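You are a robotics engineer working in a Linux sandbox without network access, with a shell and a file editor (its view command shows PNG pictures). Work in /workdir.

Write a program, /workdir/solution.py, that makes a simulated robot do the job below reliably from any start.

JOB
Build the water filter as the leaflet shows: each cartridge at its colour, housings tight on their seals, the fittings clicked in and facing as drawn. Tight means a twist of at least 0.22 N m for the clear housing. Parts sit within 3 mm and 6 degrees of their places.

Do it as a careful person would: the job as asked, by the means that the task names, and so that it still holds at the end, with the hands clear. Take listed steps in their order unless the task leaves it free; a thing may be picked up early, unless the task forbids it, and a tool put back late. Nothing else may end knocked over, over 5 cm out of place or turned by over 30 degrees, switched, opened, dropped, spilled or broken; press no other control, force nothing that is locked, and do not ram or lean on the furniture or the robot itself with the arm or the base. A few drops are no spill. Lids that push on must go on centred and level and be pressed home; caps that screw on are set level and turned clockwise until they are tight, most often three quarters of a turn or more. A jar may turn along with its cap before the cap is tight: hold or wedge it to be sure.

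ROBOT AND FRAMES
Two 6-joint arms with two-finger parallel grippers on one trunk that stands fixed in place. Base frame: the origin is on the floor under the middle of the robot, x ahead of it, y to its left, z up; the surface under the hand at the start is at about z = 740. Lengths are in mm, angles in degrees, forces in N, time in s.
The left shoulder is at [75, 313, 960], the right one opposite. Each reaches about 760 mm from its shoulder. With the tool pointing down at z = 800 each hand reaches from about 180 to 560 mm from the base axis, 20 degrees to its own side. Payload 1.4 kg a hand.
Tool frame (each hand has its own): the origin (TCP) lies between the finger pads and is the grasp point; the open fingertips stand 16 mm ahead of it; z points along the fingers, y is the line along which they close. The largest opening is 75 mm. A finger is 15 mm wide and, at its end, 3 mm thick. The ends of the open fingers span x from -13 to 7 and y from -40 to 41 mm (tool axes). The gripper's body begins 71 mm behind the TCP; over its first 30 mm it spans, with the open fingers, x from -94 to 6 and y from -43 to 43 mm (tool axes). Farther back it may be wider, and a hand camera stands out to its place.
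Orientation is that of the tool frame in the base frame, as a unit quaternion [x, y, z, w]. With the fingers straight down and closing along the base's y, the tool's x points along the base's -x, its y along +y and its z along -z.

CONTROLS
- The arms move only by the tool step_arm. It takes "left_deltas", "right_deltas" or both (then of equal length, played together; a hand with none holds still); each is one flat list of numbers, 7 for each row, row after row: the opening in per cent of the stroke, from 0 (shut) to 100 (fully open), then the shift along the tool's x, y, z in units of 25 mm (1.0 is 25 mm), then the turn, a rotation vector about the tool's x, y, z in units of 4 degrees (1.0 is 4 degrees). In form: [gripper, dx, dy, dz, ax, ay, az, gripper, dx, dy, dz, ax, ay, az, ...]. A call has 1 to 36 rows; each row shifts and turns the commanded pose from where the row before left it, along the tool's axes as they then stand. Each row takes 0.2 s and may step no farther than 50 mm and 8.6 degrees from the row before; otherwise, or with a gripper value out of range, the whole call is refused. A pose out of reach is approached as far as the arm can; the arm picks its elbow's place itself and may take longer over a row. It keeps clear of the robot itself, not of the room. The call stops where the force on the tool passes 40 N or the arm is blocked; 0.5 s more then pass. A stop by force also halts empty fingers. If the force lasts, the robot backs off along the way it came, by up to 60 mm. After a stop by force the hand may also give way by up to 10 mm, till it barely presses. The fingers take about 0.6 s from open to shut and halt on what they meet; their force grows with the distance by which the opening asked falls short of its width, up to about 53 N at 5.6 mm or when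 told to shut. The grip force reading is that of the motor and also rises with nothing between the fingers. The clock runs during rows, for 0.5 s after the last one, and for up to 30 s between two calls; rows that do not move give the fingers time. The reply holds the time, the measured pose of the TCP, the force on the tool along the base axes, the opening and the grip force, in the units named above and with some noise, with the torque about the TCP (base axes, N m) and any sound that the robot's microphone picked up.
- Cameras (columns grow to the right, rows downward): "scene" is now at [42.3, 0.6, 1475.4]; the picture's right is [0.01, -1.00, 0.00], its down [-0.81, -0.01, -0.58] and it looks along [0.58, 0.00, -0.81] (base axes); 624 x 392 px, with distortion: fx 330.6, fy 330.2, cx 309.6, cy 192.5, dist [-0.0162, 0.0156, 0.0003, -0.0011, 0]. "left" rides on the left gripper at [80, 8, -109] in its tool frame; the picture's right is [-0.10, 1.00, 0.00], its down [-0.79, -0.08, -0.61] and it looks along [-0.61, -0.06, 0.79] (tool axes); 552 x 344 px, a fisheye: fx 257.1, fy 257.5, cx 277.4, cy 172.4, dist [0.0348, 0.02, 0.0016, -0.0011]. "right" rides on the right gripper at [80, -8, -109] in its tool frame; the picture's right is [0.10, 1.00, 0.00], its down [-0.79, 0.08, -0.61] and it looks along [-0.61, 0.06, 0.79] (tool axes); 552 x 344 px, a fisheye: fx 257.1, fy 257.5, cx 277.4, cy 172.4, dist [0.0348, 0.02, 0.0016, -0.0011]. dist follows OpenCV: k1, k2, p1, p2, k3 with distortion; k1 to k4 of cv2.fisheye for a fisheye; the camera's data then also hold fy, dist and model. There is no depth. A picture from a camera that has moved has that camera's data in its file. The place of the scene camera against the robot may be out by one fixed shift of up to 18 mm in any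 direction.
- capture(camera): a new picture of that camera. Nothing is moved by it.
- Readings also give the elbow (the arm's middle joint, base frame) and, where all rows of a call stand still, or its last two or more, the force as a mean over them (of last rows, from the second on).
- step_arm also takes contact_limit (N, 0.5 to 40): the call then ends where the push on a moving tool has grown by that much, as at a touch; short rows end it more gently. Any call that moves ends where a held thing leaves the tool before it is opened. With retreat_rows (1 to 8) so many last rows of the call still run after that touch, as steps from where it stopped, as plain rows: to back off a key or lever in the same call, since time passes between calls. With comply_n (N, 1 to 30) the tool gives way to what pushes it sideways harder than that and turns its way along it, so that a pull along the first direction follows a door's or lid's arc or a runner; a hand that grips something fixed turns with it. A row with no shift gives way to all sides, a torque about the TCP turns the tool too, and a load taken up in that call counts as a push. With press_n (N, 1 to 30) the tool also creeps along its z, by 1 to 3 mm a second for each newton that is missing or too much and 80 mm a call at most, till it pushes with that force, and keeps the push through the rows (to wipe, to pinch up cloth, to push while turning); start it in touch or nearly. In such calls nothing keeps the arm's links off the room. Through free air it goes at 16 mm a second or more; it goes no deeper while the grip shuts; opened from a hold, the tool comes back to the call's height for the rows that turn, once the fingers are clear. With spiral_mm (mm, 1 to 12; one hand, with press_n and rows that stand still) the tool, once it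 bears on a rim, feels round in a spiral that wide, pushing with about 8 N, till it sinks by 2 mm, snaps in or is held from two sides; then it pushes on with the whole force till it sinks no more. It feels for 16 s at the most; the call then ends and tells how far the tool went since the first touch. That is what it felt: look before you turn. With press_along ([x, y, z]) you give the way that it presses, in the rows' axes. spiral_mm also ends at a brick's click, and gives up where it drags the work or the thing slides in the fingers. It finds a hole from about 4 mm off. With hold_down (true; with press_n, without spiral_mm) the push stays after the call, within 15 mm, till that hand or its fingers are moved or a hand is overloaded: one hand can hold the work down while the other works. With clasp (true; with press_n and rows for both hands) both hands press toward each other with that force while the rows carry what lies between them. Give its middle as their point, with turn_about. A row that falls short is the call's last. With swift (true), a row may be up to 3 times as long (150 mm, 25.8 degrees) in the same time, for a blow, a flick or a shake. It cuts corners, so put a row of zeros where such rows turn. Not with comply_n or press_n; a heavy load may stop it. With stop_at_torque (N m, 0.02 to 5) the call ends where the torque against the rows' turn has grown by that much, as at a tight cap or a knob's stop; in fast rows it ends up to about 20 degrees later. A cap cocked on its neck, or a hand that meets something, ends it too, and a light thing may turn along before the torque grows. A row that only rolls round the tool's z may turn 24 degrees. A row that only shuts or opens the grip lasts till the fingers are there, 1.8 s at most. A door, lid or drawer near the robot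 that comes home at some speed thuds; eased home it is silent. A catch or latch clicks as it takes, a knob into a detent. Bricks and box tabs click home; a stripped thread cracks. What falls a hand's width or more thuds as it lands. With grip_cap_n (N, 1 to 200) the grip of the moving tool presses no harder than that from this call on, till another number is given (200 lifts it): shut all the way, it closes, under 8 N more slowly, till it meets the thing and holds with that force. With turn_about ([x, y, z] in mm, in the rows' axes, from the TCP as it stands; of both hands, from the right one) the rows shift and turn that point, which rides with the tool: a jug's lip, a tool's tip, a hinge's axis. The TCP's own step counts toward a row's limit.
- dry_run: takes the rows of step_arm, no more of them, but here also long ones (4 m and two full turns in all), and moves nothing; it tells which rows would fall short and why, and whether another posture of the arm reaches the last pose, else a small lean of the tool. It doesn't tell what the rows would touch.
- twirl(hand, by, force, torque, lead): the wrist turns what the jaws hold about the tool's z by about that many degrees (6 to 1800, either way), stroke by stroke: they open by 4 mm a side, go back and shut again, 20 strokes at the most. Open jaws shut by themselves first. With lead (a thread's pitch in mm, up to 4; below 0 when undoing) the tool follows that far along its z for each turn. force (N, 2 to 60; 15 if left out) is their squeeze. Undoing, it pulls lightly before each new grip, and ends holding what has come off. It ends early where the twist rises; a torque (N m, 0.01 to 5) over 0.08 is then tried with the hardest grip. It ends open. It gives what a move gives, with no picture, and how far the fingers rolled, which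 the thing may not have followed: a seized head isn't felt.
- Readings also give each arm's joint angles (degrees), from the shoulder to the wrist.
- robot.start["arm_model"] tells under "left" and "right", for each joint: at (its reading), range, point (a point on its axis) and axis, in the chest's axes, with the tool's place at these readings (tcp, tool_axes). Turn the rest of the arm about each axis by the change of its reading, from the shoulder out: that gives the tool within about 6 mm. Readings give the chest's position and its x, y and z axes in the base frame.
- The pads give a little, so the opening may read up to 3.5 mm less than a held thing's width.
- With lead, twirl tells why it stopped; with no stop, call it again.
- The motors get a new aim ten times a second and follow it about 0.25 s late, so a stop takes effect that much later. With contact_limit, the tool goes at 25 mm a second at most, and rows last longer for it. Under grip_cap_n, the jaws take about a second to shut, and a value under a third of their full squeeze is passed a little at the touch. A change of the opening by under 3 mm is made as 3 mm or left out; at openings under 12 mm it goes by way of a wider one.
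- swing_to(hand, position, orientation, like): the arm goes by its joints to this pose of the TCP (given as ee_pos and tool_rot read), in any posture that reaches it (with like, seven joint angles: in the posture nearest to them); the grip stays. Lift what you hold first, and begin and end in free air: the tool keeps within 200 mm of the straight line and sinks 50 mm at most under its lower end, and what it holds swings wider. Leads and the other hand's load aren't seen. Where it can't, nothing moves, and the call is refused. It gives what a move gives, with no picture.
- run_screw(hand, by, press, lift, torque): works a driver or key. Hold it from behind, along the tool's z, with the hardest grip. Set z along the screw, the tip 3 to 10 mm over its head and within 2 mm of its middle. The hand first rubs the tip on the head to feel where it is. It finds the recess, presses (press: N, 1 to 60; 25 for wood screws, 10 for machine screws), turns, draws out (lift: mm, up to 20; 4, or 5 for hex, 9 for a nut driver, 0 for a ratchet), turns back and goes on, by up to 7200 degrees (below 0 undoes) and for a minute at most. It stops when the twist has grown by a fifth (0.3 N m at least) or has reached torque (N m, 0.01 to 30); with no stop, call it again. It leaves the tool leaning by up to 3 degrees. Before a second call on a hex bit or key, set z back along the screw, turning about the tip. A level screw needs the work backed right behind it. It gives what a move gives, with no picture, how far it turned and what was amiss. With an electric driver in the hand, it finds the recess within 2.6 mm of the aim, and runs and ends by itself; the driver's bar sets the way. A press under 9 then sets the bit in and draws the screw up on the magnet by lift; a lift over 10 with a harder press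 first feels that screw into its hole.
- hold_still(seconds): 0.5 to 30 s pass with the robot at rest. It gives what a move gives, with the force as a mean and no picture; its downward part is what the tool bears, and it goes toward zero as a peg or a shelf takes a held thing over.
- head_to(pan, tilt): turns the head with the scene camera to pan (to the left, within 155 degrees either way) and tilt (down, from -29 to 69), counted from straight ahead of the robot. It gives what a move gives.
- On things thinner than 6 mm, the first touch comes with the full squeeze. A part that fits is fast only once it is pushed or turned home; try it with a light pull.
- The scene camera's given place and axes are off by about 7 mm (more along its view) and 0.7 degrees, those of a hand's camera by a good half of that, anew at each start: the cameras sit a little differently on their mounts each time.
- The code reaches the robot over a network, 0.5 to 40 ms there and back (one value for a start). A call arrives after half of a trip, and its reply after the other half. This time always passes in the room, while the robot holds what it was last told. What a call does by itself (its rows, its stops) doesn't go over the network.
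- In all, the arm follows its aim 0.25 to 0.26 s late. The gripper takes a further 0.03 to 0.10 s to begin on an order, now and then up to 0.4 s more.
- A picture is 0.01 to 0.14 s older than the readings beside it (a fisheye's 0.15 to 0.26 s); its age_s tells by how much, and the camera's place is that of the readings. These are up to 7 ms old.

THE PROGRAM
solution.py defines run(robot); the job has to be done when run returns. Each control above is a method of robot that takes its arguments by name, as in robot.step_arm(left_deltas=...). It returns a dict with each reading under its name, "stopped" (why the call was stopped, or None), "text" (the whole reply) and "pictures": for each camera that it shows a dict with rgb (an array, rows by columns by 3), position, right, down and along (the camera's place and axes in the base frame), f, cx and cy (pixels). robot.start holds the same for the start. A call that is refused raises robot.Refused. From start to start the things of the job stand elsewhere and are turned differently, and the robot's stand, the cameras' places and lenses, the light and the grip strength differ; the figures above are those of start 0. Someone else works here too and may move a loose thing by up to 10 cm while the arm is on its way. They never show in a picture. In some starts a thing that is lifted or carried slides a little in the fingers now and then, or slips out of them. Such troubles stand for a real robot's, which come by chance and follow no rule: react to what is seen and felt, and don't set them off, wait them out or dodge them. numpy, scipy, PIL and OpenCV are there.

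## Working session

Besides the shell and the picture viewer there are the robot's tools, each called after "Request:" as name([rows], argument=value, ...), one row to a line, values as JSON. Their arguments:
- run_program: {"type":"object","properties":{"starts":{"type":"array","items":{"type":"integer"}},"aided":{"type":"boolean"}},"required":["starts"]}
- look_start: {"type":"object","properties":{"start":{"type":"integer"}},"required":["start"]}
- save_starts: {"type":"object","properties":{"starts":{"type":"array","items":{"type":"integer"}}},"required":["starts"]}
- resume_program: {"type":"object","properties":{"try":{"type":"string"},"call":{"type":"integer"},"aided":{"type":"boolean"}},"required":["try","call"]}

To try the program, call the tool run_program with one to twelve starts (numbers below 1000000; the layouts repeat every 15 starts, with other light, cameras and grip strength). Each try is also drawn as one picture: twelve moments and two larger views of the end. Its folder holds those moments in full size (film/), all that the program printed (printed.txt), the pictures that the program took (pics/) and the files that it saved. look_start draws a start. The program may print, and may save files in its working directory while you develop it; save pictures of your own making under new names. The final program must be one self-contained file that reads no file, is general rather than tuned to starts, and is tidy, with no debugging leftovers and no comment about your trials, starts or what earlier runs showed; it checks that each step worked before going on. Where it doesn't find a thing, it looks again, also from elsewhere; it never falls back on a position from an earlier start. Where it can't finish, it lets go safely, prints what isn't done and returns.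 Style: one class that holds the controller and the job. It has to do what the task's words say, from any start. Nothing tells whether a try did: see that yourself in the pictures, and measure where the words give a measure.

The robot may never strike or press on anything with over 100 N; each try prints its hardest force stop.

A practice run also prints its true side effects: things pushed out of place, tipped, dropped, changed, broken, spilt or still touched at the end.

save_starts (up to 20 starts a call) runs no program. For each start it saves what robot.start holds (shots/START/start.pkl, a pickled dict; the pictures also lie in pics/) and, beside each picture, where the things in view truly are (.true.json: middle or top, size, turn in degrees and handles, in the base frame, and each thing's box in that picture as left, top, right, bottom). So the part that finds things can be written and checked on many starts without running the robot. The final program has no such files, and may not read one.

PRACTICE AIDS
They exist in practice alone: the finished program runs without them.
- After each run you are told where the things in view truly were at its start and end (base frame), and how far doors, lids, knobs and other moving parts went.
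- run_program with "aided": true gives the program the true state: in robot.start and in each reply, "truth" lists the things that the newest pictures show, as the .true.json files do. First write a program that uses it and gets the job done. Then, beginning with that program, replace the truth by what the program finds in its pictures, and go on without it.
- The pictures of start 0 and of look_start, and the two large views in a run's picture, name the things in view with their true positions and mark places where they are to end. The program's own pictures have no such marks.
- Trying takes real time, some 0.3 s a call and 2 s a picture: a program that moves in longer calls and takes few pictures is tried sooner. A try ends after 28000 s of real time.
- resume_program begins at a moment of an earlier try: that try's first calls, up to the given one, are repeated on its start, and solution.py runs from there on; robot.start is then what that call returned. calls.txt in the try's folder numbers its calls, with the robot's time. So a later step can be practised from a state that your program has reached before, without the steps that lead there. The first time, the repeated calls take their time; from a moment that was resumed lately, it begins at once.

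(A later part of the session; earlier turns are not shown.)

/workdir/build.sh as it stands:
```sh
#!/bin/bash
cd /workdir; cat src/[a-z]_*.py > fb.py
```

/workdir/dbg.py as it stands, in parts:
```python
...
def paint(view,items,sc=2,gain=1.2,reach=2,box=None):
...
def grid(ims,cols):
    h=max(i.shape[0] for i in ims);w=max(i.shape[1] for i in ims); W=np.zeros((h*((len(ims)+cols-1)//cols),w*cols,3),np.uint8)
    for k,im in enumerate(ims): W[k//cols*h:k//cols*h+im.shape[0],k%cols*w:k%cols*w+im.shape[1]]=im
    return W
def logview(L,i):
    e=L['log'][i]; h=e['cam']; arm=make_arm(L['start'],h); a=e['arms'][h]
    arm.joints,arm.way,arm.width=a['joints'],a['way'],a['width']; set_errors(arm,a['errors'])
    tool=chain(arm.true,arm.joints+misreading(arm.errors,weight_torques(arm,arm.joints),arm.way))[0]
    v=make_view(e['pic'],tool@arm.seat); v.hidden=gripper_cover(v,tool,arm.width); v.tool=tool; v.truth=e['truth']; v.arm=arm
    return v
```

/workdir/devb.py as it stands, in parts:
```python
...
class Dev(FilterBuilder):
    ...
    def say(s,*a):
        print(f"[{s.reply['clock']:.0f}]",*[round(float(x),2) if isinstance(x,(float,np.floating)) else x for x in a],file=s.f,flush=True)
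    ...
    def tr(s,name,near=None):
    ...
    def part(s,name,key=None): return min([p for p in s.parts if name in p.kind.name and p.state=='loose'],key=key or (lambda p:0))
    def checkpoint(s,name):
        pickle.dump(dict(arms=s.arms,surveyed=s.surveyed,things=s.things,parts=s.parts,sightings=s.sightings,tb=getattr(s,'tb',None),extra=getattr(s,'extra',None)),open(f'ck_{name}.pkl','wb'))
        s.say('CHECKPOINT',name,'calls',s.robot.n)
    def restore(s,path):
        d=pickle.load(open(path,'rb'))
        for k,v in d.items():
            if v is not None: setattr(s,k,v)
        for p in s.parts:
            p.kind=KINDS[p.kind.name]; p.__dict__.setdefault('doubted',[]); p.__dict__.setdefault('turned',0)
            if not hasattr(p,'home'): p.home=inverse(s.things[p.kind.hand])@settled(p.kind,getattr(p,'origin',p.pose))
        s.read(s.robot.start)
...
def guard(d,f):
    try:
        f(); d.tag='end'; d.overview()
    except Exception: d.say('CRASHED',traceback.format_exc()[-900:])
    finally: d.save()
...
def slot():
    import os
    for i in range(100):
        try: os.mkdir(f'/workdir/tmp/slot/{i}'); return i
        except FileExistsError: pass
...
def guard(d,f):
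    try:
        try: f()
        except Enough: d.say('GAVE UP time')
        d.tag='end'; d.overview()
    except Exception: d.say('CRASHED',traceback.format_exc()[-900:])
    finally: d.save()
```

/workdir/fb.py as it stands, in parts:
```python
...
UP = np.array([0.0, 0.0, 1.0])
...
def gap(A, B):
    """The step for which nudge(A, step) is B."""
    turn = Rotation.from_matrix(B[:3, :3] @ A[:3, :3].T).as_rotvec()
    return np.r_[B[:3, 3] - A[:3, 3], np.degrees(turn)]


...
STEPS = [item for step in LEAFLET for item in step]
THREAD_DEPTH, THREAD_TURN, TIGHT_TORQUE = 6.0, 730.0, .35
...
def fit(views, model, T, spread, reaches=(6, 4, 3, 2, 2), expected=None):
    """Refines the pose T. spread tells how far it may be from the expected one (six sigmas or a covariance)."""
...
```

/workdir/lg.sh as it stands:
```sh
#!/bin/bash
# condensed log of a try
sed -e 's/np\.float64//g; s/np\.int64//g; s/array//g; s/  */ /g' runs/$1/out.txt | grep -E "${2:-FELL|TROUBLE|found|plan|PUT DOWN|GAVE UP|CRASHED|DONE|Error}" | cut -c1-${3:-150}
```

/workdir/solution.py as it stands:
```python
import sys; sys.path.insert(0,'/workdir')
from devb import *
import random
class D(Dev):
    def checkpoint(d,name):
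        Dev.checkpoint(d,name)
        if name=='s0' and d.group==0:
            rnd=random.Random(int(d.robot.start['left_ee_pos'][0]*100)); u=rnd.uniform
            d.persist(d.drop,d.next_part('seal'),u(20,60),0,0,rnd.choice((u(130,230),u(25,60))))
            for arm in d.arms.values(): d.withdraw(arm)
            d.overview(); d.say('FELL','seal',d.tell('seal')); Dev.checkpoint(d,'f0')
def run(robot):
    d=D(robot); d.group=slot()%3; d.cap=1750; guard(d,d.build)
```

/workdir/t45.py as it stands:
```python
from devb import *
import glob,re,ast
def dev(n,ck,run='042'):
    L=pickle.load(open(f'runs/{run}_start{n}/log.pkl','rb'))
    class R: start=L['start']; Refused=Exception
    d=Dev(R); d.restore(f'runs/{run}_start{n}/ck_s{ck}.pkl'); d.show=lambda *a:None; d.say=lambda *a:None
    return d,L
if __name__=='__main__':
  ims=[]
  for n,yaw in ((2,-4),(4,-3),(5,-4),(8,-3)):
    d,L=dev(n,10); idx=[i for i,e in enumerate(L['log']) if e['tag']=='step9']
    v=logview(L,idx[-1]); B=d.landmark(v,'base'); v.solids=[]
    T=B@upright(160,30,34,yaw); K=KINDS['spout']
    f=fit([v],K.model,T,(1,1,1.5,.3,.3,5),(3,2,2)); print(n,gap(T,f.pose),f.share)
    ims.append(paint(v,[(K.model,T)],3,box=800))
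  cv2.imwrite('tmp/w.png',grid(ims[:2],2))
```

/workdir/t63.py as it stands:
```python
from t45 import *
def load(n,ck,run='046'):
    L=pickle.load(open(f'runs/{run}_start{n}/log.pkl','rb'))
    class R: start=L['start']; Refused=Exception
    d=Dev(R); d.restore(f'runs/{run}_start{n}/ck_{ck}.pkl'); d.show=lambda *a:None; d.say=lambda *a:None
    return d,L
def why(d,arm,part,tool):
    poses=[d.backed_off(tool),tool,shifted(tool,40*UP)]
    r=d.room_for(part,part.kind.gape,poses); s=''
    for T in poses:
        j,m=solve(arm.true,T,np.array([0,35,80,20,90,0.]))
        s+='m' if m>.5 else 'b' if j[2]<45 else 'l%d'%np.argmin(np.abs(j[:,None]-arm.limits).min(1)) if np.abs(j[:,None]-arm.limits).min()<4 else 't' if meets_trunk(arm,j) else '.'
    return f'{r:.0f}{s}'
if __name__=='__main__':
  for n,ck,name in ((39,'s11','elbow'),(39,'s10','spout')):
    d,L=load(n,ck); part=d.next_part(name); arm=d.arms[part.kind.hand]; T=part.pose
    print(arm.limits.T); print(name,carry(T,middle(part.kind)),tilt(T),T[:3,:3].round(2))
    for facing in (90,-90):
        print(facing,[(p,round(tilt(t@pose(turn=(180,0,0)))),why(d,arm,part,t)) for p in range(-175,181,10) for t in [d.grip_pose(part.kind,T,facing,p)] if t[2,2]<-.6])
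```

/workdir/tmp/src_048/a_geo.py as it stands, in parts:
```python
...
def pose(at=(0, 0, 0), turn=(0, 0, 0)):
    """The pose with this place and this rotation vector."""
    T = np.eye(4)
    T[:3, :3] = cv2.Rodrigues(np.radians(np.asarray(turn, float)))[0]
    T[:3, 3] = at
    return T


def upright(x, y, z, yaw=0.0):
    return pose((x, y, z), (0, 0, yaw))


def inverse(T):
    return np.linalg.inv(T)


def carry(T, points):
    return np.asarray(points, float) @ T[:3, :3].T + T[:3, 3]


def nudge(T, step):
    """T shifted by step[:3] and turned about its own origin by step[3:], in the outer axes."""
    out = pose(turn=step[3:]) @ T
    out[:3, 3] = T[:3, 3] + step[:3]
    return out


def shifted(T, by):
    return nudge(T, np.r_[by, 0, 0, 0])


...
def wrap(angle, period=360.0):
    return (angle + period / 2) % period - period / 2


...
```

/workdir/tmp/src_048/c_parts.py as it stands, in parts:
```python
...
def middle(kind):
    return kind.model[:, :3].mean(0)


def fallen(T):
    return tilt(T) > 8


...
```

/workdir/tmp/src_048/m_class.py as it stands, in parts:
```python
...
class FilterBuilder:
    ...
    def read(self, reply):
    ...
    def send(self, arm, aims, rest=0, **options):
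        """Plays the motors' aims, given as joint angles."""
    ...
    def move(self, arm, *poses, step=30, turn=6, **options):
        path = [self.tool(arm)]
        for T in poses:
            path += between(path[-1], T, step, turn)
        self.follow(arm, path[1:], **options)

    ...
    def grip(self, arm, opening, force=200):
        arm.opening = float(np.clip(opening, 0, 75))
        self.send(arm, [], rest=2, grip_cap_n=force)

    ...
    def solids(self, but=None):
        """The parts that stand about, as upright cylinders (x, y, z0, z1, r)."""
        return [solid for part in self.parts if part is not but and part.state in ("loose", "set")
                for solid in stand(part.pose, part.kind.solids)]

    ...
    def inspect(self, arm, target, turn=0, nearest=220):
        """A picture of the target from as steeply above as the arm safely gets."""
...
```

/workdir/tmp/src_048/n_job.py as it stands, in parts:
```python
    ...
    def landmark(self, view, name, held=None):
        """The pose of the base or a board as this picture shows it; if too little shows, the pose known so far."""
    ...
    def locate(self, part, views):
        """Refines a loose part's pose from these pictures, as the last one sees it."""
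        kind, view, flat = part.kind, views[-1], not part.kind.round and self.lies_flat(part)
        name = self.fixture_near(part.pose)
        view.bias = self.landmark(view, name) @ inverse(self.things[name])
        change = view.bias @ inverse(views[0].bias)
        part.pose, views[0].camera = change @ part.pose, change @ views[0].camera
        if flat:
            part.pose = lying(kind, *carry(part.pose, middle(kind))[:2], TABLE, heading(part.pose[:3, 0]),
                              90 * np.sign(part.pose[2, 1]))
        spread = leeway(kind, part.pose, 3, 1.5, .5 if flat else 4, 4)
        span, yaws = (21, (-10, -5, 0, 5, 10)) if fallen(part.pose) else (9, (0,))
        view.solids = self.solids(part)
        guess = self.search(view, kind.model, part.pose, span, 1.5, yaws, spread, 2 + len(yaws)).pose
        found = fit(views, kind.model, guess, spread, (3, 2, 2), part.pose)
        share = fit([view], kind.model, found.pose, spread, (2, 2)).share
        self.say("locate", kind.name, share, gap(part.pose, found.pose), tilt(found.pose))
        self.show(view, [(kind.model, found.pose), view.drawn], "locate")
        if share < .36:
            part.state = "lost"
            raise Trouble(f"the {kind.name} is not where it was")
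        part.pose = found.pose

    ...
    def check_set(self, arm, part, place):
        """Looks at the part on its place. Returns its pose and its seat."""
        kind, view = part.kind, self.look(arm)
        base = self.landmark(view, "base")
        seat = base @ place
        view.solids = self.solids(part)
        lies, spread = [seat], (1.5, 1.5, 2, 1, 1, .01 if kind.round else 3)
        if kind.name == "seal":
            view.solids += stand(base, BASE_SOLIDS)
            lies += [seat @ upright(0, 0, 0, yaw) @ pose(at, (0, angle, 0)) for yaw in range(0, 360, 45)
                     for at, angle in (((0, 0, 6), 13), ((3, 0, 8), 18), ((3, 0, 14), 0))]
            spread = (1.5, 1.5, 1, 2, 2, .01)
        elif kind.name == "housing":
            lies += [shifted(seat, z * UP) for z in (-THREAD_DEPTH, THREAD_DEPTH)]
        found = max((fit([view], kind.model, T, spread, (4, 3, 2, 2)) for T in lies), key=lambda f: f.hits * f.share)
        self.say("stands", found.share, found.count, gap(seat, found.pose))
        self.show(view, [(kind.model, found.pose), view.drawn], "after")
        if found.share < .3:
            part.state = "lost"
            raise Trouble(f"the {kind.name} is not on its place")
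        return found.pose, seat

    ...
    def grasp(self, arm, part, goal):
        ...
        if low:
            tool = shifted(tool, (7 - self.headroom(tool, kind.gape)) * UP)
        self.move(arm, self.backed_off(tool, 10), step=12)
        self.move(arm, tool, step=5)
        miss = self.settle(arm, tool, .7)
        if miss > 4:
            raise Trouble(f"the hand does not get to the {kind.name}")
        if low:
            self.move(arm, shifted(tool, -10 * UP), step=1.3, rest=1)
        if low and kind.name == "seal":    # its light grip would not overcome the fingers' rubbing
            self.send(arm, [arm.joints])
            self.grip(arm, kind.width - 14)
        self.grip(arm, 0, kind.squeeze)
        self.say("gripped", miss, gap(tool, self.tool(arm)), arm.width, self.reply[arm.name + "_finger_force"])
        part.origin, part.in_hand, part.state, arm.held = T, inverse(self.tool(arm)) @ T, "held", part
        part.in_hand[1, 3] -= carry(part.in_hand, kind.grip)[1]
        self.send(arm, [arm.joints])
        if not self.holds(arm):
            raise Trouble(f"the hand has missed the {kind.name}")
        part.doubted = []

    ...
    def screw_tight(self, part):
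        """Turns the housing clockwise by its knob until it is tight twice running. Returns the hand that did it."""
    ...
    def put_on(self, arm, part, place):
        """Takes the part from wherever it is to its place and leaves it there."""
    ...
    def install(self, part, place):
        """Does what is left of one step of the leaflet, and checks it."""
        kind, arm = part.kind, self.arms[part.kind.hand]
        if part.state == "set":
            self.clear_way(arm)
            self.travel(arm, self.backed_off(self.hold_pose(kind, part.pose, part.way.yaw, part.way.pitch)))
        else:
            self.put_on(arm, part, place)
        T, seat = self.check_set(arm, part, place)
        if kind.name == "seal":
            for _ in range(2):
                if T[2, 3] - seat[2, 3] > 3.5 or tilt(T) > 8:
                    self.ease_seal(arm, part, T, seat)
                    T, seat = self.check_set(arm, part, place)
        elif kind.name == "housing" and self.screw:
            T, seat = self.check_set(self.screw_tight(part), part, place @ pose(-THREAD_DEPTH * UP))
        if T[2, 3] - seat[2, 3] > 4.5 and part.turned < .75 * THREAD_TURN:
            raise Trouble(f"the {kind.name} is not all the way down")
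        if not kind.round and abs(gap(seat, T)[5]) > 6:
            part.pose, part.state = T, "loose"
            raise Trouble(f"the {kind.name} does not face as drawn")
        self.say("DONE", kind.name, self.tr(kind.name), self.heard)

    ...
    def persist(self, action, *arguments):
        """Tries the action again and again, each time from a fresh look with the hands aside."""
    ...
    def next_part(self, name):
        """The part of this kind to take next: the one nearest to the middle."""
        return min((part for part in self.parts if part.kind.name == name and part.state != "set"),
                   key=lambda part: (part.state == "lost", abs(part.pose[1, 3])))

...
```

```bash
cd /workdir; cat > t65.py <<'E'
from t63 import *
def cases(runs=('044','048')):
    for run in runs:
        for f in sorted(glob.glob(f'runs/{run}_start*/ck_s10.pkl')):
            n=int(re.findall(r'start(\d+)',f)[0]); d,L=load(n,'s9',run)
            idx=[i for i,e in enumerate(L['log']) if e['tag']=='step9' and e['cam']=='right']
            if len(idx)>=6: yield n,d,L,idx
def true_spout(d,v,name):
    K=KINDS['spout']; F=d.landmark(v,name); t=[t for t in v.truth if 'spout' in t['name']][0]
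    b=[t for t in (v.truth+d.robot.start['truth']) if t['name']==('housing board' if name=='right' else 'filter base')][0]
    C=F@inverse(upright(*b['centre'][:2],740,b['yaw']))
    T=upright(*t['centre'],t['yaw'])@pose(turn=(0,2.6*(t['tilt']>1),0))@pose((-26,0,-74))
    return C@T
if __name__=='__main__':
    ims=[];K=KINDS['spout']
    for n,d,L,idx in cases(('048',)):
        if n not in (53,62,55): continue
        for i in idx[:2]:
            v=logview(L,i); T=true_spout(d,v,'right'); v.solids=[]
            f=fit([v],K.model,T,(3,3,1.5,.5,.5,.01),(4,3,2,2)); print(n,i,f.share,f.count,gap(T,f.pose))
            ims.append(paint(v,[(K.model,f.pose)],3,box=560))
    cv2.imwrite('tmp/w.png',grid(ims[::2]+ims[1::2],3))
E
python t65.py
```

```text
53 84 0.5524561633124051 119 [-1.44  0.27 -0.03 -0.12 -0.07 -0.  ]
53 85 0.6507192461058603 113 [-0.8   0.08  0.66 -0.13 -0.11  0.  ]
55 84 0.5472821806251077 119 [-1.21  0.56 -0.32 -0.41  0.14  0.  ]
55 85 0.6014453713641534 114 [-1.18  0.75  0.8  -0.18  0.09  0.  ]
62 84 0.6049390189215776 119 [-1.39 -0.36  0.03 -0.08  0.07 -0.  ]
62 85 0.6049450799744694 113 [-0.88 -0.41  0.84 -0.15 -0.2  -0.  ]
```

View /workdir/tmp/w.png

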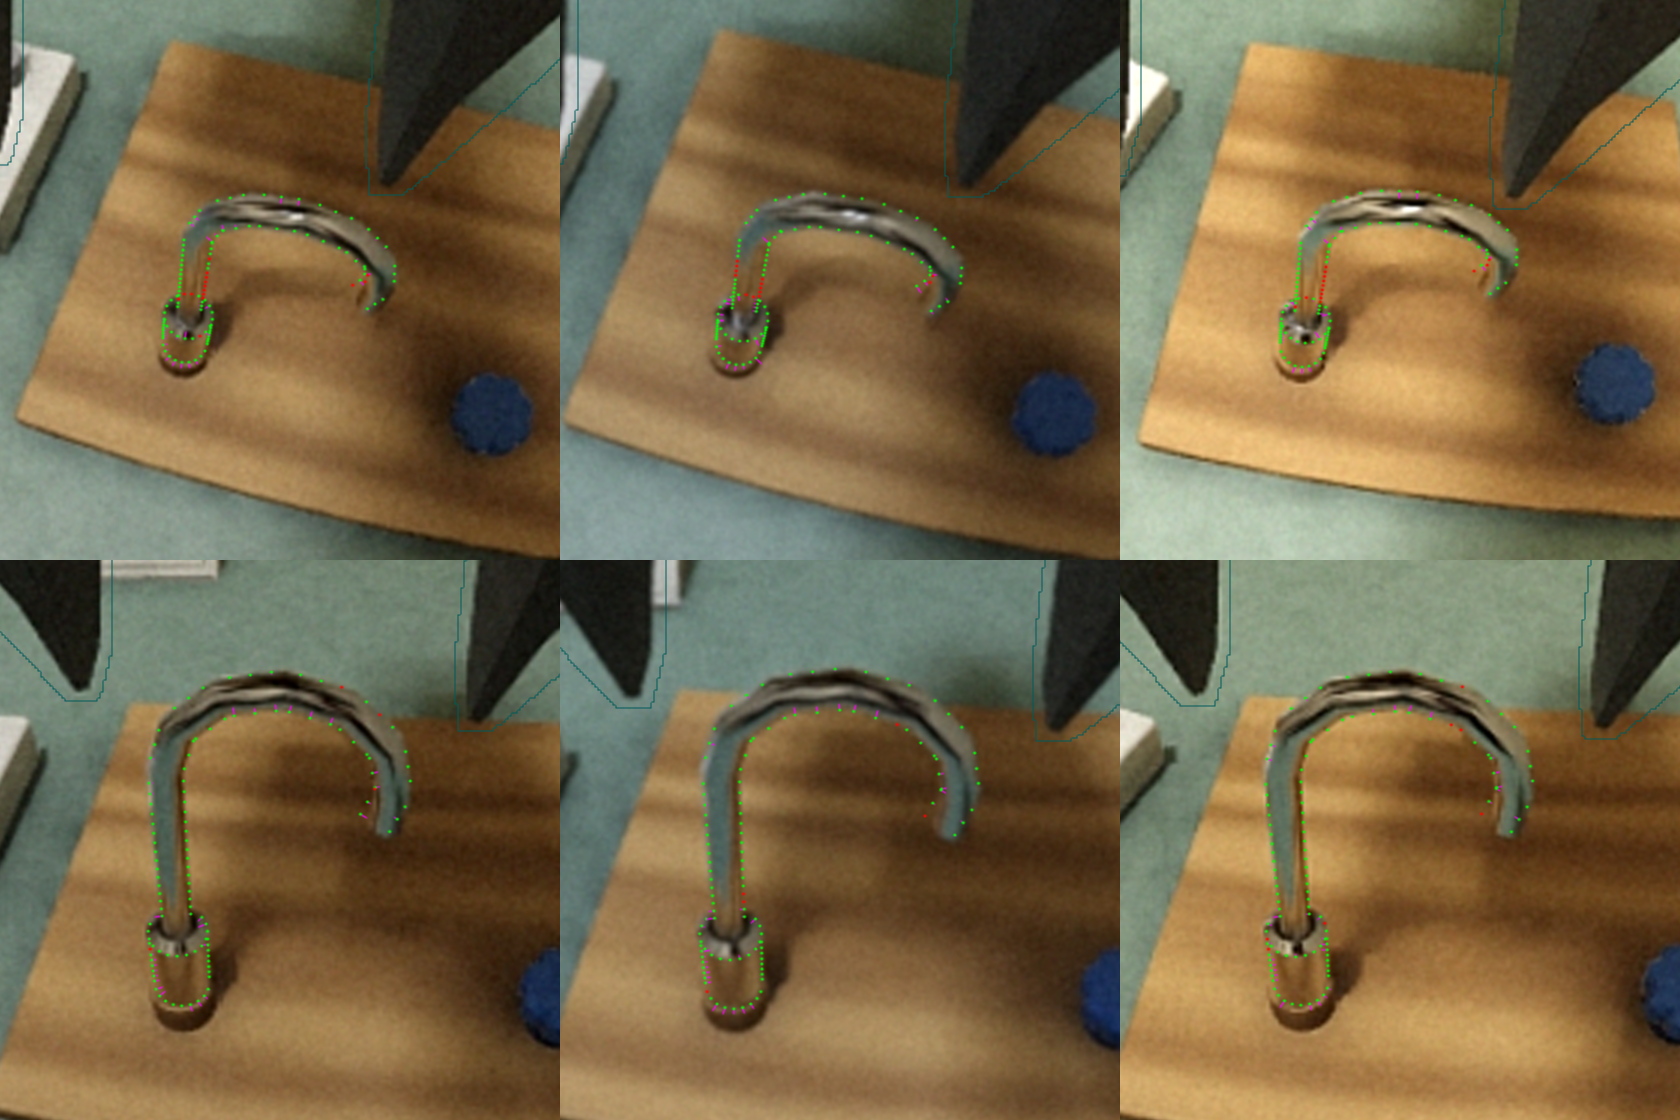

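```bash
cd /workdir; cat > t66.py <<'E'
from t65 import *
K=KINDS['spout']
for n,d,L,idx in cases():
    vs=[logview(L,i) for i in idx[:2]]; Ts=[true_spout(d,v,'right') for v in vs]
    vs[0].camera=Ts[1]@inverse(Ts[0])@vs[0].camera; T=Ts[1]
    for v in vs: v.solids=[]
    out=[]
    for views in (vs[:1],vs[1:],vs):
        fs=[fit(views,K.model,nudge(T,(-1,0,0,0,0,y)),(3,3,1.5,.5,.5,4),(3,2,2),T) for y in (-9,-6,-3,0,3,6,9)]
        b=max(fs,key=lambda f:f.hits); y=gap(T,b.pose)[5]
        alt=[f for f in fs if abs(gap(T,f.pose)[5]-y)>2]; a=max(alt,key=lambda f:f.hits) if alt else None
        out.append(f"{y:5.1f} {b.hits:4.0f} "+(f"({gap(T,a.pose)[5]:5.1f} {a.hits:4.0f})" if a else ' '*12))
    print(n,' | '.join(out))
E
python t66.py
```

```text
14  -0.5   66 (  5.0   59) |  -0.5   74 ( -9.6   62) |  -0.9  138 (  5.1  118)
15   0.3   60 (  5.5   53) |  -0.3   77 ( -5.7   61) |  -0.1  136 (  3.4  118)
16  -0.2   52 (  1.9   48) |   0.7   76 (  3.8   70) |  -0.8  126 (  5.8  107)
17  -0.1   74 (  4.5   64) |  -0.2   71 (  4.0   67) |  -0.3  138 (  4.1  130)
18   0.3   67 (  5.3   57) |  -0.1   72 (  3.8   67) |  -0.0  134 (  4.1  120)
20  -0.8   67 (  4.5   60) |  -0.0   75 (  2.1   69) |  -0.7  137 ( -3.4  119)
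21  -0.6   63 (  4.3   57) |   0.3   76 ( -8.6   61) |  -0.8  139 (  3.0  123)
23  -0.1   68 (  4.9   59) |  -0.3   70 (  3.6   68) |  -1.2  136 ( -3.4  124)
25  -0.1   69 (  5.0   60) |   0.2   69 (  3.3   63) |  -0.6  134 (  4.5  119)
26  -0.9   59 (  2.7   52) |  -0.4   64 (  2.6   60) |  -0.9  122 (  3.6  114)
7  -1.1   72 (  4.9   66) |  -0.2   74 ( -8.0   65) |  -1.4  142 (  3.3  131)
51  -0.9   61 (  4.6   54) |  -0.4   75 (  3.8   71) |  -1.3  132 (  4.2  116)
52  -0.7   68 (  4.7   64) |  -0.2   75 (  2.7   69) |  -0.8  143 (  3.8  127)
53  -0.9   66 (  4.7   59) |   1.1   74 (  4.0   69) |  -0.5  139 (  3.9  123)
54  -0.1   67 (  4.8   62) |   0.7   69 (  5.9   65) |  -0.4  134 (  4.7  126)
55  -0.4   66 (  5.3   59) |   0.8   69 (  3.7   62) |   0.1  131 (  4.8  116)
56  -0.7   61 (  3.4   53) |   0.2   71 (  9.0   62) |  -0.4  129 (  3.4  117)
57  -0.9   66 (  3.9   58) |  -0.1   73 (  4.2   66) |  -0.7  138 (  4.2  120)
59  -0.2   65 (  5.2   59) |  -0.4   82 ( -8.9   68) |  -0.3  144 ( -3.6  124)
60   0.1   59 (  5.1   54) |  -0.5   79 ( -5.1   65) |  -0.7  134 (  3.2  119)
61  -0.2   63 (  2.5   58) |   0.5   78 (  4.4   68) |  -0.8  136 (-12.2  117)
62  -0.4   75 (  4.6   64) |   2.3   71 (  5.1   70) |  -0.2  140 (  5.1  131)
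```

```bash
cd /workdir; cat > t67.py <<'E'
from t63 import *
for k,name,tn in ((9,'spout','spout'),(10,'elbow','elbow'),(12,'gauge','gauge')):
  K=KINDS[name]; place=pose(STEPS[k][1]); out=[]
  for run in ('044','048'):
    for f in sorted(glob.glob(f'runs/{run}_start*/ck_s13.pkl')):
        n=int(re.findall(r'start(\d+)',f)[0]); d,L=load(n,f's{k}',run)
        idx=[i for i,e in enumerate(L['log']) if e['tag']==f'step{k}' and e['cam']!='scene']
        v=logview(L,idx[-1]); t=[t for t in v.truth if tn in t['name']][0]; b=[t for t in v.truth if t['name']=='filter base'][0]
        seat=d.landmark(v,'base')@place; v.solids=d.solids(d.next_part(name)); true=wrap(t['yaw']-b['yaw'])
        f=max((fit([v],K.model,seat@upright(0,0,0,y),(1.5,1.5,2,1,1,3),(4,3,2,2)) for y in range(-12,13,3)),key=lambda f:f.hits*f.share)
        g=max((fit([v],K.model,seat@upright(0,0,0,y),(.7,.7,1.5,.3,.3,3),(3,2,2)) for y in range(-12,13,3)),key=lambda f:f.hits*f.share)
        out.append(f"{n}: {true:.0f} {gap(seat,f.pose)[5]:.1f} {gap(seat,g.pose)[5]:.1f} ({f.share:.2f} {g.share:.2f})")
  print(name,' | '.join(out))
E
python t67.py
```

```text
spout 14: 1 -0.9 -1.3 (0.62 0.62) | 15: -1 -0.8 -1.0 (0.70 0.70) | 16: 1 0.3 0.8 (0.62 0.61) | 17: 0 -0.0 1.6 (0.41 0.41) | 18: 0 0.7 0.1 (0.63 0.61) | 20: 1 -0.8 0.7 (0.64 0.63) | 21: 1 -0.6 -0.4 (0.63 0.62) | 23: 1 -0.6 -0.6 (0.62 0.61) | 25: 0 0.3 -0.8 (0.62 0.60) | 26: 0 1.5 0.9 (0.58 0.57) | 7: 2 0.6 1.2 (0.59 0.58) | 51: 1 -3.6 -3.6 (0.59 0.58) | 52: 1 -0.2 0.1 (0.62 0.60) | 53: -4 -3.7 -3.5 (0.68 0.65) | 54: 1 -0.1 -0.3 (0.64 0.63) | 55: 0 -0.2 0.1 (0.48 0.46) | 56: 0 1.1 -0.3 (0.64 0.62) | 57: 1 6.8 7.2 (0.59 0.59) | 59: -1 -1.6 -1.0 (0.57 0.55) | 60: 1 -1.5 -1.2 (0.67 0.66) | 61: 1 0.5 -0.0 (0.63 0.60) | 62: -7 -7.5 -7.5 (0.40 0.41)
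elbow 14: -1 0.8 -0.6 (0.61 0.60) | 15: -1 -0.4 -0.3 (0.71 0.70) | 16: -1 -0.3 -0.4 (0.70 0.68) | 17: -1 1.0 0.4 (0.59 0.59) | 18: -2 1.0 0.3 (0.64 0.63) | 20: -1 0.8 0.6 (0.72 0.70) | 21: 0 -1.1 -1.8 (0.73 0.72) | 23: 0 -1.7 -0.5 (0.64 0.64) | 25: -1 -1.3 0.1 (0.57 0.55) | 26: -1 3.4 3.1 (0.63 0.63) | 7: -1 0.7 0.7 (0.70 0.67) | 51: -1 3.1 3.1 (0.59 0.56) | 52: 0 0.1 -0.1 (0.73 0.71) | 53: -1 -0.2 -0.2 (0.61 0.61) | 54: -1 -0.3 -0.5 (0.70 0.68) | 55: -1 -1.5 3.7 (0.58 0.55) | 56: 0 0.8 0.9 (0.71 0.70) | 57: 0 -1.4 -1.9 (0.71 0.69) | 59: -1 2.6 2.8 (0.67 0.66) | 60: 0 2.4 2.8 (0.75 0.74) | 61: -1 0.0 -0.2 (0.62 0.61) | 62: -2 -0.7 -0.7 (0.56 0.55)
gauge 14: -1 0.3 0.8 (0.86 0.85) | 15: 0 -1.0 -0.8 (0.86 0.87) | 16: 0 0.0 0.2 (0.89 0.89) | 17: 0 0.5 0.3 (0.85 0.84) | 18: 0 0.2 1.0 (0.84 0.83) | 20: 0 -0.0 0.2 (0.90 0.89) | 21: 0 -0.0 -0.3 (0.90 0.89) | 23: 0 0.4 -0.3 (0.84 0.84) | 25: -1 -0.1 -0.0 (0.87 0.85) | 26: 0 2.1 1.4 (0.86 0.88) | 7: 1 0.4 0.1 (0.87 0.86) | 51: 0 -0.2 0.2 (0.90 0.90) | 52: 0 -0.0 0.5 (0.89 0.88) | 53: -1 0.1 0.6 (0.86 0.84) | 54: 1 0.4 1.2 (0.85 0.83) | 55: -1 -0.8 -1.0 (0.86 0.84) | 56: 0 0.1 0.3 (0.84 0.83) | 57: 1 1.5 1.1 (0.86 0.85) | 59: -1 -0.4 0.0 (0.91 0.89) | 60: 0 -0.5 0.2 (0.88 0.87) | 61: 0 0.7 0.1 (0.91 0.89) | 62: -2 -0.6 -0.2 (0.88 0.85)
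```

```bash
cd /workdir; ./lg.sh 048_start58 '.' 170 | sed -n '/FELL/,$p' | grep -v "landmark\|survey\|TRUTH" | sed -n '1,75p'; ls runs/048_start58 | grep locate | tr '\n' ' '
```

```text
[143] FELL seal [([345, 480, 762], 0, -84.0), ([354, 396, 762], 0, -84.0), ([343, 269, 751], 19, -81.0)]
[143] CHECKPOINT f0 calls 114
[148] locate seal 0.92 [ 0.1 -0.37 -0.18 -0.05 -0.02 -0. ] 0.26
[148] plan seal lean 29.92 -38.1 False
[154] locate seal 0.74 [-0.3 -0.19 1.29 -0.18 0.46 0. ] 0.23
[163] gripped 0.34 [ 1.77 0.67 -0.47 -0.1 -0.7 -0.05] 27.0 7.1
[177] in hand 0.73 67 [ 1.21 -0.86 -1.5 0.14 0.63 -0. ] 54.5
[180] over [ 0.08 0.54 15.64 -0.09 0.5 -55.28] [([84.3, 1.1, 49.0], 1, -54)]
[189] stands 0.73 50 [ 0.5 -0.36 0.07 -0.18 -0.45 -0. ]
[189] DONE seal [([85.3, 1.1, 34.0], 0, -54)] 
[189] CHECKPOINT s1 calls 149
[196] locate seal 0.91 [-0.39 -0.01 -0.52 0.08 0.02 -0. ] 0.1
[196] plan seal lean 29.97 -30.69 False
[203] locate seal 0.61 [-0.32 -0.18 1.2 0.2 0.2 -0. ] 0.34
[210] gripped 0.33 [ 2.16 1.56 -0.36 0.55 -0.11 -0.11] 28.9 4.5
[223] in hand 0.62 66 [ 0.63 -0.43 -1.78 -0.07 -0.48 -0. ] 54.5
[225] over [ 0.08 -0.38 19.13 0.14 -0.3 -62.31] [([1.1, 0.9, 53.0], 1, -67), ([85.3, 1.1, 34.0], 0, -54)]
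[234] stands 0.69 52 [-0.13 -0.71 0.24 -0.22 -0.32 -0. ]
[234] DONE seal [([1.0, -0.1, 34.0], 0, -67), ([85.3, 1.1, 34.0], 0, -54)] 
[234] CHECKPOINT s2 calls 181
[251] found seal 0.85 168 [334.35 266.83 749.07] 19.64
[277] locate seal 0.93 [-0.68 0.82 0.24 0.37 0.41 0.16] 19.96
[277] plan seal lean 27.95 -21.67 False
[283] locate seal 0.78 [-0.66 -0.02 4.48 0.94 3.09 1.14] 20.74
[295] gripped 0.52 [-0.17 0.1 -3.87 -0.29 0.05 -0.35] 0.0 18.1
[296] SLID seal [ 1.6 -0.5 9.2] 20 tool [329. 267. 771.] 0.0
[296] TROUBLE the hand has missed the seal
[299] MOVED? red seal [343. 269. 751.] [340. 263. 750.] 18 -80.0
[330] found seal 0.8 179 [331.11 261.52 748.28] 17.05
[359] locate seal 0.9 [-0.23 1.77 0.37 0. -0.68 -0.21] 17.11
[359] plan seal lean 26.11 -21.67 False
[366] locate seal 0.81 [-0.56 -0.23 5.12 3.39 2.91 1.04] 20.21
[376] gripped 0.69 [-0.1 0.87 -3.88 0.23 -0.02 0.12] 0.0 8.4
[377] TROUBLE the hand has missed the seal
[410] found seal 0.81 174 [329.66 264.95 747.97] 17.37
[438] locate seal 0.91 [ 0.04 0.91 0.39 -0.12 1.38 0.41] 16.9
[438] plan seal lean 26.99 -21.67 False
[444] locate seal 0.83 [-1.37 0.46 6.06 1.48 2.38 0.83] 18.05
[459] gripped 0.14 [-0.82 1.17 -1.33 0.69 -0.07 -0.07] 0.0 0.1
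[460] TROUBLE the hand has missed the seal
[493] found seal 0.42 178 [327.69 269.5 759. ] 0.15
[522] locate seal 0.53 [ 1.22 0.37 0.05 0.04 -0.02 -0. ] 0.16
[522] plan seal lean 29.84 -21.67 False
[529] locate seal 0.16 [ 0.16 0.03 -0.83 0.08 -0.11 -0. ] 0.19
[529] TROUBLE the seal is not where it was
[562] found seal 0.74 177 [331.77 269.34 746.71] 15.46
[589] locate seal 0.9 [-0.83 0.54 0.12 2.6 1.25 0.58] 17.55
[589] plan seal lean 26.59 -21.67 False
[595] locate seal 0.83 [-1.6 0.54 7.46 2.01 1.59 0.67] 19.23
[606] gripped 0.14 [-3.3 1.97 0.73 0.79 0.5 0.02] 0.0 7.6
[607] TROUBLE the hand has missed the seal
[639] found seal 0.8 175 [331.09 269.12 748.93] 18.13
[665] locate seal 0.93 [ 0.14 1.53 0.32 0.59 -0.67 -0.17] 18.86
[665] plan seal lean 27.14 -21.67 False
[672] locate seal 0.8 [-1.45 0.6 5.96 1.43 2.25 0.88] 19.7
[683] gripped 0.41 [-0.36 0.02 -0.2 -0.05 0.23 0.15] 0.0 18.9
[684] TROUBLE the hand has missed the seal
[719] found seal 0.81 178 [330.66 269.27 749.87] 18.39
[747] locate seal 0.92 [0.55 2.09 0.21 0.66 0.08 0.08] 19.01
[747] plan seal lean 26.66 -21.67 False
[754] locate seal 0.8 [-1.05 0.36 4.55 1.41 1.21 0.52] 20.02
[763] gripped 0.35 [ 1.47 -0.02 -0.08 -0.05 -0.71 -0.25] 0.0 1.9
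[763] TROUBLE the hand has missed the seal
[799] found seal 0.81 170 [331.99 272.12 750.02] 19.05
[828] locate seal 0.9 [ 0.15 0.78 0.3 1.25 -1.62 -0.46] 20.65
[828] plan seal lean 29.12 -21.67 False
[835] locate seal 0.81 [-0.86 0.27 4.14 0.03 2.12 0.78] 20.14
[848] MOVED? red seal [340. 263. 750.] [333. 253. 750.] 11 -92.0
[848] gripped 0.43 [ 0.42 -0.21 -3.53 -0. 0.16 0.01] 4.2 8.8
[849] SLID seal [ 0.3 -23.7 -7.6] 11 tool [327. 272. 771.] 4.2
[849] TROUBLE the hand has missed the seal
[882] found seal 0.84 176 [323.99 251.75 747.5 ] 15.69
[911] locate seal 0.9 [-0.59 1.54 0.32 -0.81 -0.17 -0.04] 14.88
[911] plan seal lean 22.67 -21.67 False
[918] locate seal 0.85 [-0.41 -0.33 4.58 0.14 0.89 0.24] 14.96
v027_locate.png v028_locate.png v031_locate.png v032_locate.png v036_locate.png v037_locate.png v044_locate.png v045_locate.png v050_locate.png v051_locate.png v056_locate.png v057_locate.png v062_locate.png v063_locate.png v068_locate.png v069_locate.png v073_locate.png v074_locate.png v079_locate.png v080_locate.png v085_locate.png v086_locate.png v091_locate.png v092_locate.png v094_locate.png v095_locate.png 
```

```bash
cd /workdir; ./lg.sh 048_start58 '.' 170 | sed -n '/\[251\]/,/\[299\]/p' | cut -c1-140; python - <<'E'
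from dbg import *
ims=[cv2.imread(f'runs/048_start58/v{i:03d}_locate.png') for i in (44,45)]
cv2.imwrite('tmp/w.png',grid(ims,1))
E
```

```text
[251] landmark left 0.92 61 [-1.52 1.75 -2.12 0.11 0.24 0.2 ]
[251] found seal 0.85 168 [334.35 266.83 749.07] 19.64
[277] landmark left 0.9 93 [-0.6 0.96 -0.43 0.12 0.18 0.44]
[277] locate seal 0.93 [-0.68 0.82 0.24 0.37 0.41 0.16] 19.96
[277] plan seal lean 27.95 -21.67 False
[283] landmark left 0.81 76 [-2.01 3.78 -0.58 -0.01 -0.1 0.54]
[283] locate seal 0.78 [-0.66 -0.02 4.48 0.94 3.09 1.14] 20.74
[295] gripped 0.52 [-0.17 0.1 -3.87 -0.29 0.05 -0.35] 0.0 18.1
[296] SLID seal [ 1.6 -0.5 9.2] 20 tool [329. 267. 771.] 0.0
[296] TROUBLE the hand has missed the seal
[299] MOVED? red seal [343. 269. 751.] [340. 263. 750.] 18 -80.0
```

View /workdir/tmp/w.png

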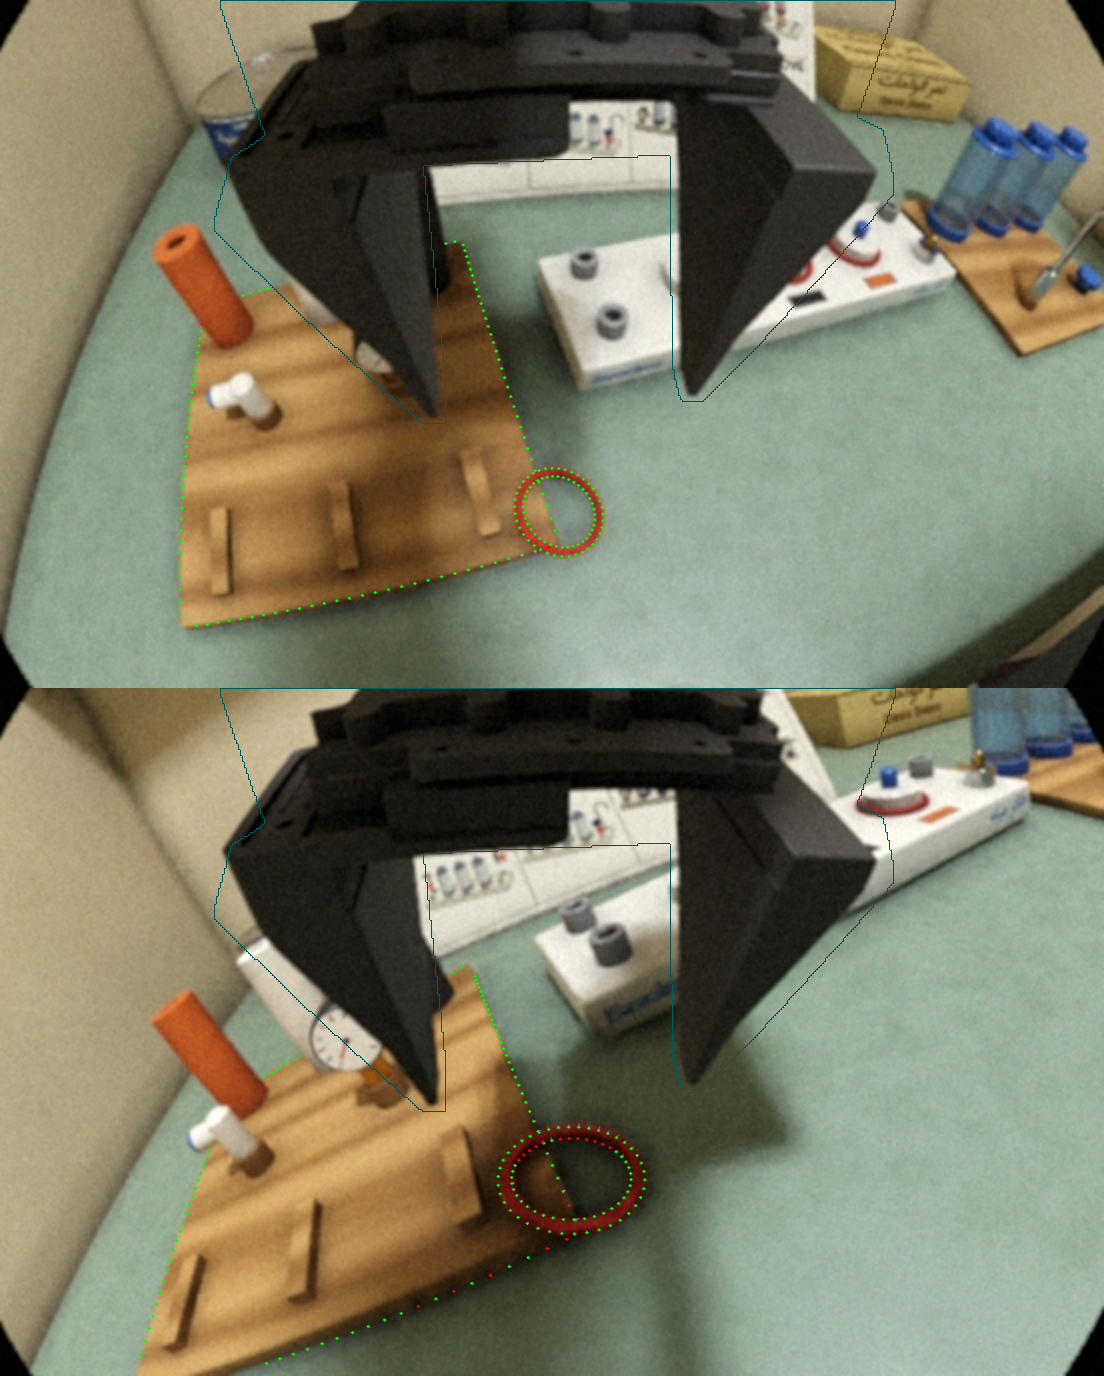

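```bash
cd /workdir; cat > ed.py <<'E'
def sub(f,a,b):
    s=open(f).read(); assert s.count(a)==1,(f,a,s.count(a)); open(f,'w').write(s.replace(a,b))
G,S,P,V,A,M,N=['src/'+x+'.py' for x in 'a_geo b_shape c_parts d_vision e_arm m_class n_job'.split()]
E
python - <<'E'
from ed import *
sub(N,'''        found = fit(views, kind.model, guess, spread, (3, 2, 2), part.pose)
''','''        guesses = [guess] + [nudge(T, (0, 0, 0, 0, 0, yaw)) for T in (guess, part.pose) for yaw in range(-6, 7, 3)
                             if not (kind.round or fallen(T))]
        found = max((fit(views, kind.model, T, spread, (3, 2, 2), part.pose) for T in guesses), key=lambda f: f.hits)
''')
sub(N,'''            lies += [shifted(seat, z * UP) for z in (-THREAD_DEPTH, THREAD_DEPTH)]
''','''            lies += [shifted(seat, z * UP) for z in (-THREAD_DEPTH, THREAD_DEPTH)]
        elif not kind.round:
            lies += [seat @ upright(0, 0, 0, yaw) for yaw in (-12, -9, -6, -3, 3, 6, 9, 12)]
''')
sub(N,'''            self.move(arm, shifted(tool, -10 * UP), step=1.3, rest=1)
        if low and kind.name == "seal":    # its light grip would not overcome the fingers' rubbing
            self.send(arm, [arm.joints])
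            self.grip(arm, kind.width - 14)
''','''            self.move(arm, shifted(tool, (-12 if kind.name == "seal" else -10) * UP), step=1.3, rest=1)
        if low and kind.name == "seal":    # its light grip would not overcome the fingers' rubbing
            self.grip(arm, kind.width - 14)
            self.send(arm, [arm.joints])
''')
sub(N,'''            T, seat = self.check_set(self.screw_tight(part), part, place @ pose(-THREAD_DEPTH * UP))
''','''            T, seat = self.check_set(self.screw_tight(part), part, place @ pose(-THREAD_DEPTH * UP))
        elif not kind.round and abs(gap(seat, T)[5]) > 4.5:
            self.inspect(arm, carry(T, middle(kind)))
            T, seat = self.check_set(arm, part, place)
''')
sub(N,'''abs(gap(seat, T)[5]) > 6:''','''abs(gap(seat, T)[5]) > 4.5:''')
E
./build.sh; for n in 58 62 60 51; do grep CHECKPOINT runs/048_start$n/out.txt | tr '\n' ' ' | sed 's/CHECKPOINT//g; s/calls//g'; echo; done; sed -n '650,660p' runs/048_start62/calls.txt | cut -c1-100
cat > tmp/res.py <<'E'
import sys; sys.path.insert(0,'/workdir')
from devb import *
def job(d):
    d.restore('/workdir/runs/048_start62/ck_s9.pkl')
    for k,yaw in ((9,9),(10,-10),(12,9)):
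        name,place=STEPS[k]; part=d.next_part(name); d.heard=''; d.tag=f'step{k}'
        FilterBuilder.put_on(d,d.arms[part.kind.hand],part,pose(place,(0,0,yaw))); d.say('CROOKED',d.tr(name))
        d.persist(d.install,part,pose(place))
    d.persist(d.finish)
def run(robot):
    d=Dev(robot); guard(d,lambda:job(d))
E
cp tmp/res.py solution.py
```

```text
[83]  s0  81 [143]  f0  114 [189]  s1  149 [234]  s2  181 
[88]  s0  81 [151]  s1  115 [201]  s2  152 [246]  s3  184 [300]  s4  230 [345]  s5  269 [388]  s6  306 [595]  s7  419 [800]  s8  535 [994]  s9  655 [1047]  s10  704 [1100]  s11  750 [1163]  s12  804 [1226]  s13  860 
[85]  s0  81 [148]  f0  117 [190]  s1  149 [240]  s2  186 [438]  s3  310 [485]  s4  350 [527]  s5  388 [571]  s6  427 [785]  s7  559 [1013]  s8  704 [1217]  s9  826 [1273]  s10  878 [1330]  s11  930 [1382]  s12  975 [1443]  s13  1032 
[87]  s0  81 [152]  f0  116 [200]  s1  151 [247]  s2  184 [335]  s3  237 [383]  s4  277 [433]  s5  322 [477]  s6  362 [705]  s7  499 [921]  s8  634 [1386]  s9  910 [1438]  s10  959 [1492]  s11  1007 [1553]  s12  1061 [1609]  s13  1112 
650 990.2 s swing_to
651 991.0 s step_arm
652 992.1 s step_arm
653 993.7 s step_arm
654 994.4 s step_arm
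655 994.5 s capture
656 995.4 s swing_to
657 998.0 s step_arm
658 998.9 s step_arm
659 999.7 s step_arm
660 999.7 s capture
```

```bash
cd /workdir; cat > tmp/exp49.py <<'E'
import sys; sys.path.insert(0,'/workdir')
from devb import *
import random
def job(d):
    rnd=random.Random(int(d.robot.start['left_ee_pos'][0]*100)); u=rnd.uniform; g=slot()%4
    d.cap=760; fb.TRIES=3; d.say('GROUP',g); d.persist(d.get_bearings); d.checkpoint('s0')
    if g==0:
        for k,yaw in ((9,9),(10,-10),(12,9)):
            name,place=STEPS[k]; part=d.next_part(name); d.heard=''; d.tag=f'step{k}'
            FilterBuilder.put_on(d,d.arms[part.kind.hand],part,pose(place,(0,0,yaw*rnd.choice((-1,1))))); d.say('CROOKED',d.tr(name))
            d.persist(d.install,part,pose(place))
    else:
        d.trial(0,(u(10,40),0,0,u(36,62)))
        d.trial(1,(u(10,40),0,0,u(12,70)))
        d.trial(2,(u(10,40),0,0,u(12,230)))
    d.persist(d.finish)
def run(robot):
    d=Dev(robot); guard(d,lambda:job(d))
E
cp tmp/exp49.py solution.py; rm -rf tmp/slot; mkdir tmp/slot; cp -r src tmp/src_049
```

```text
(no output)
```

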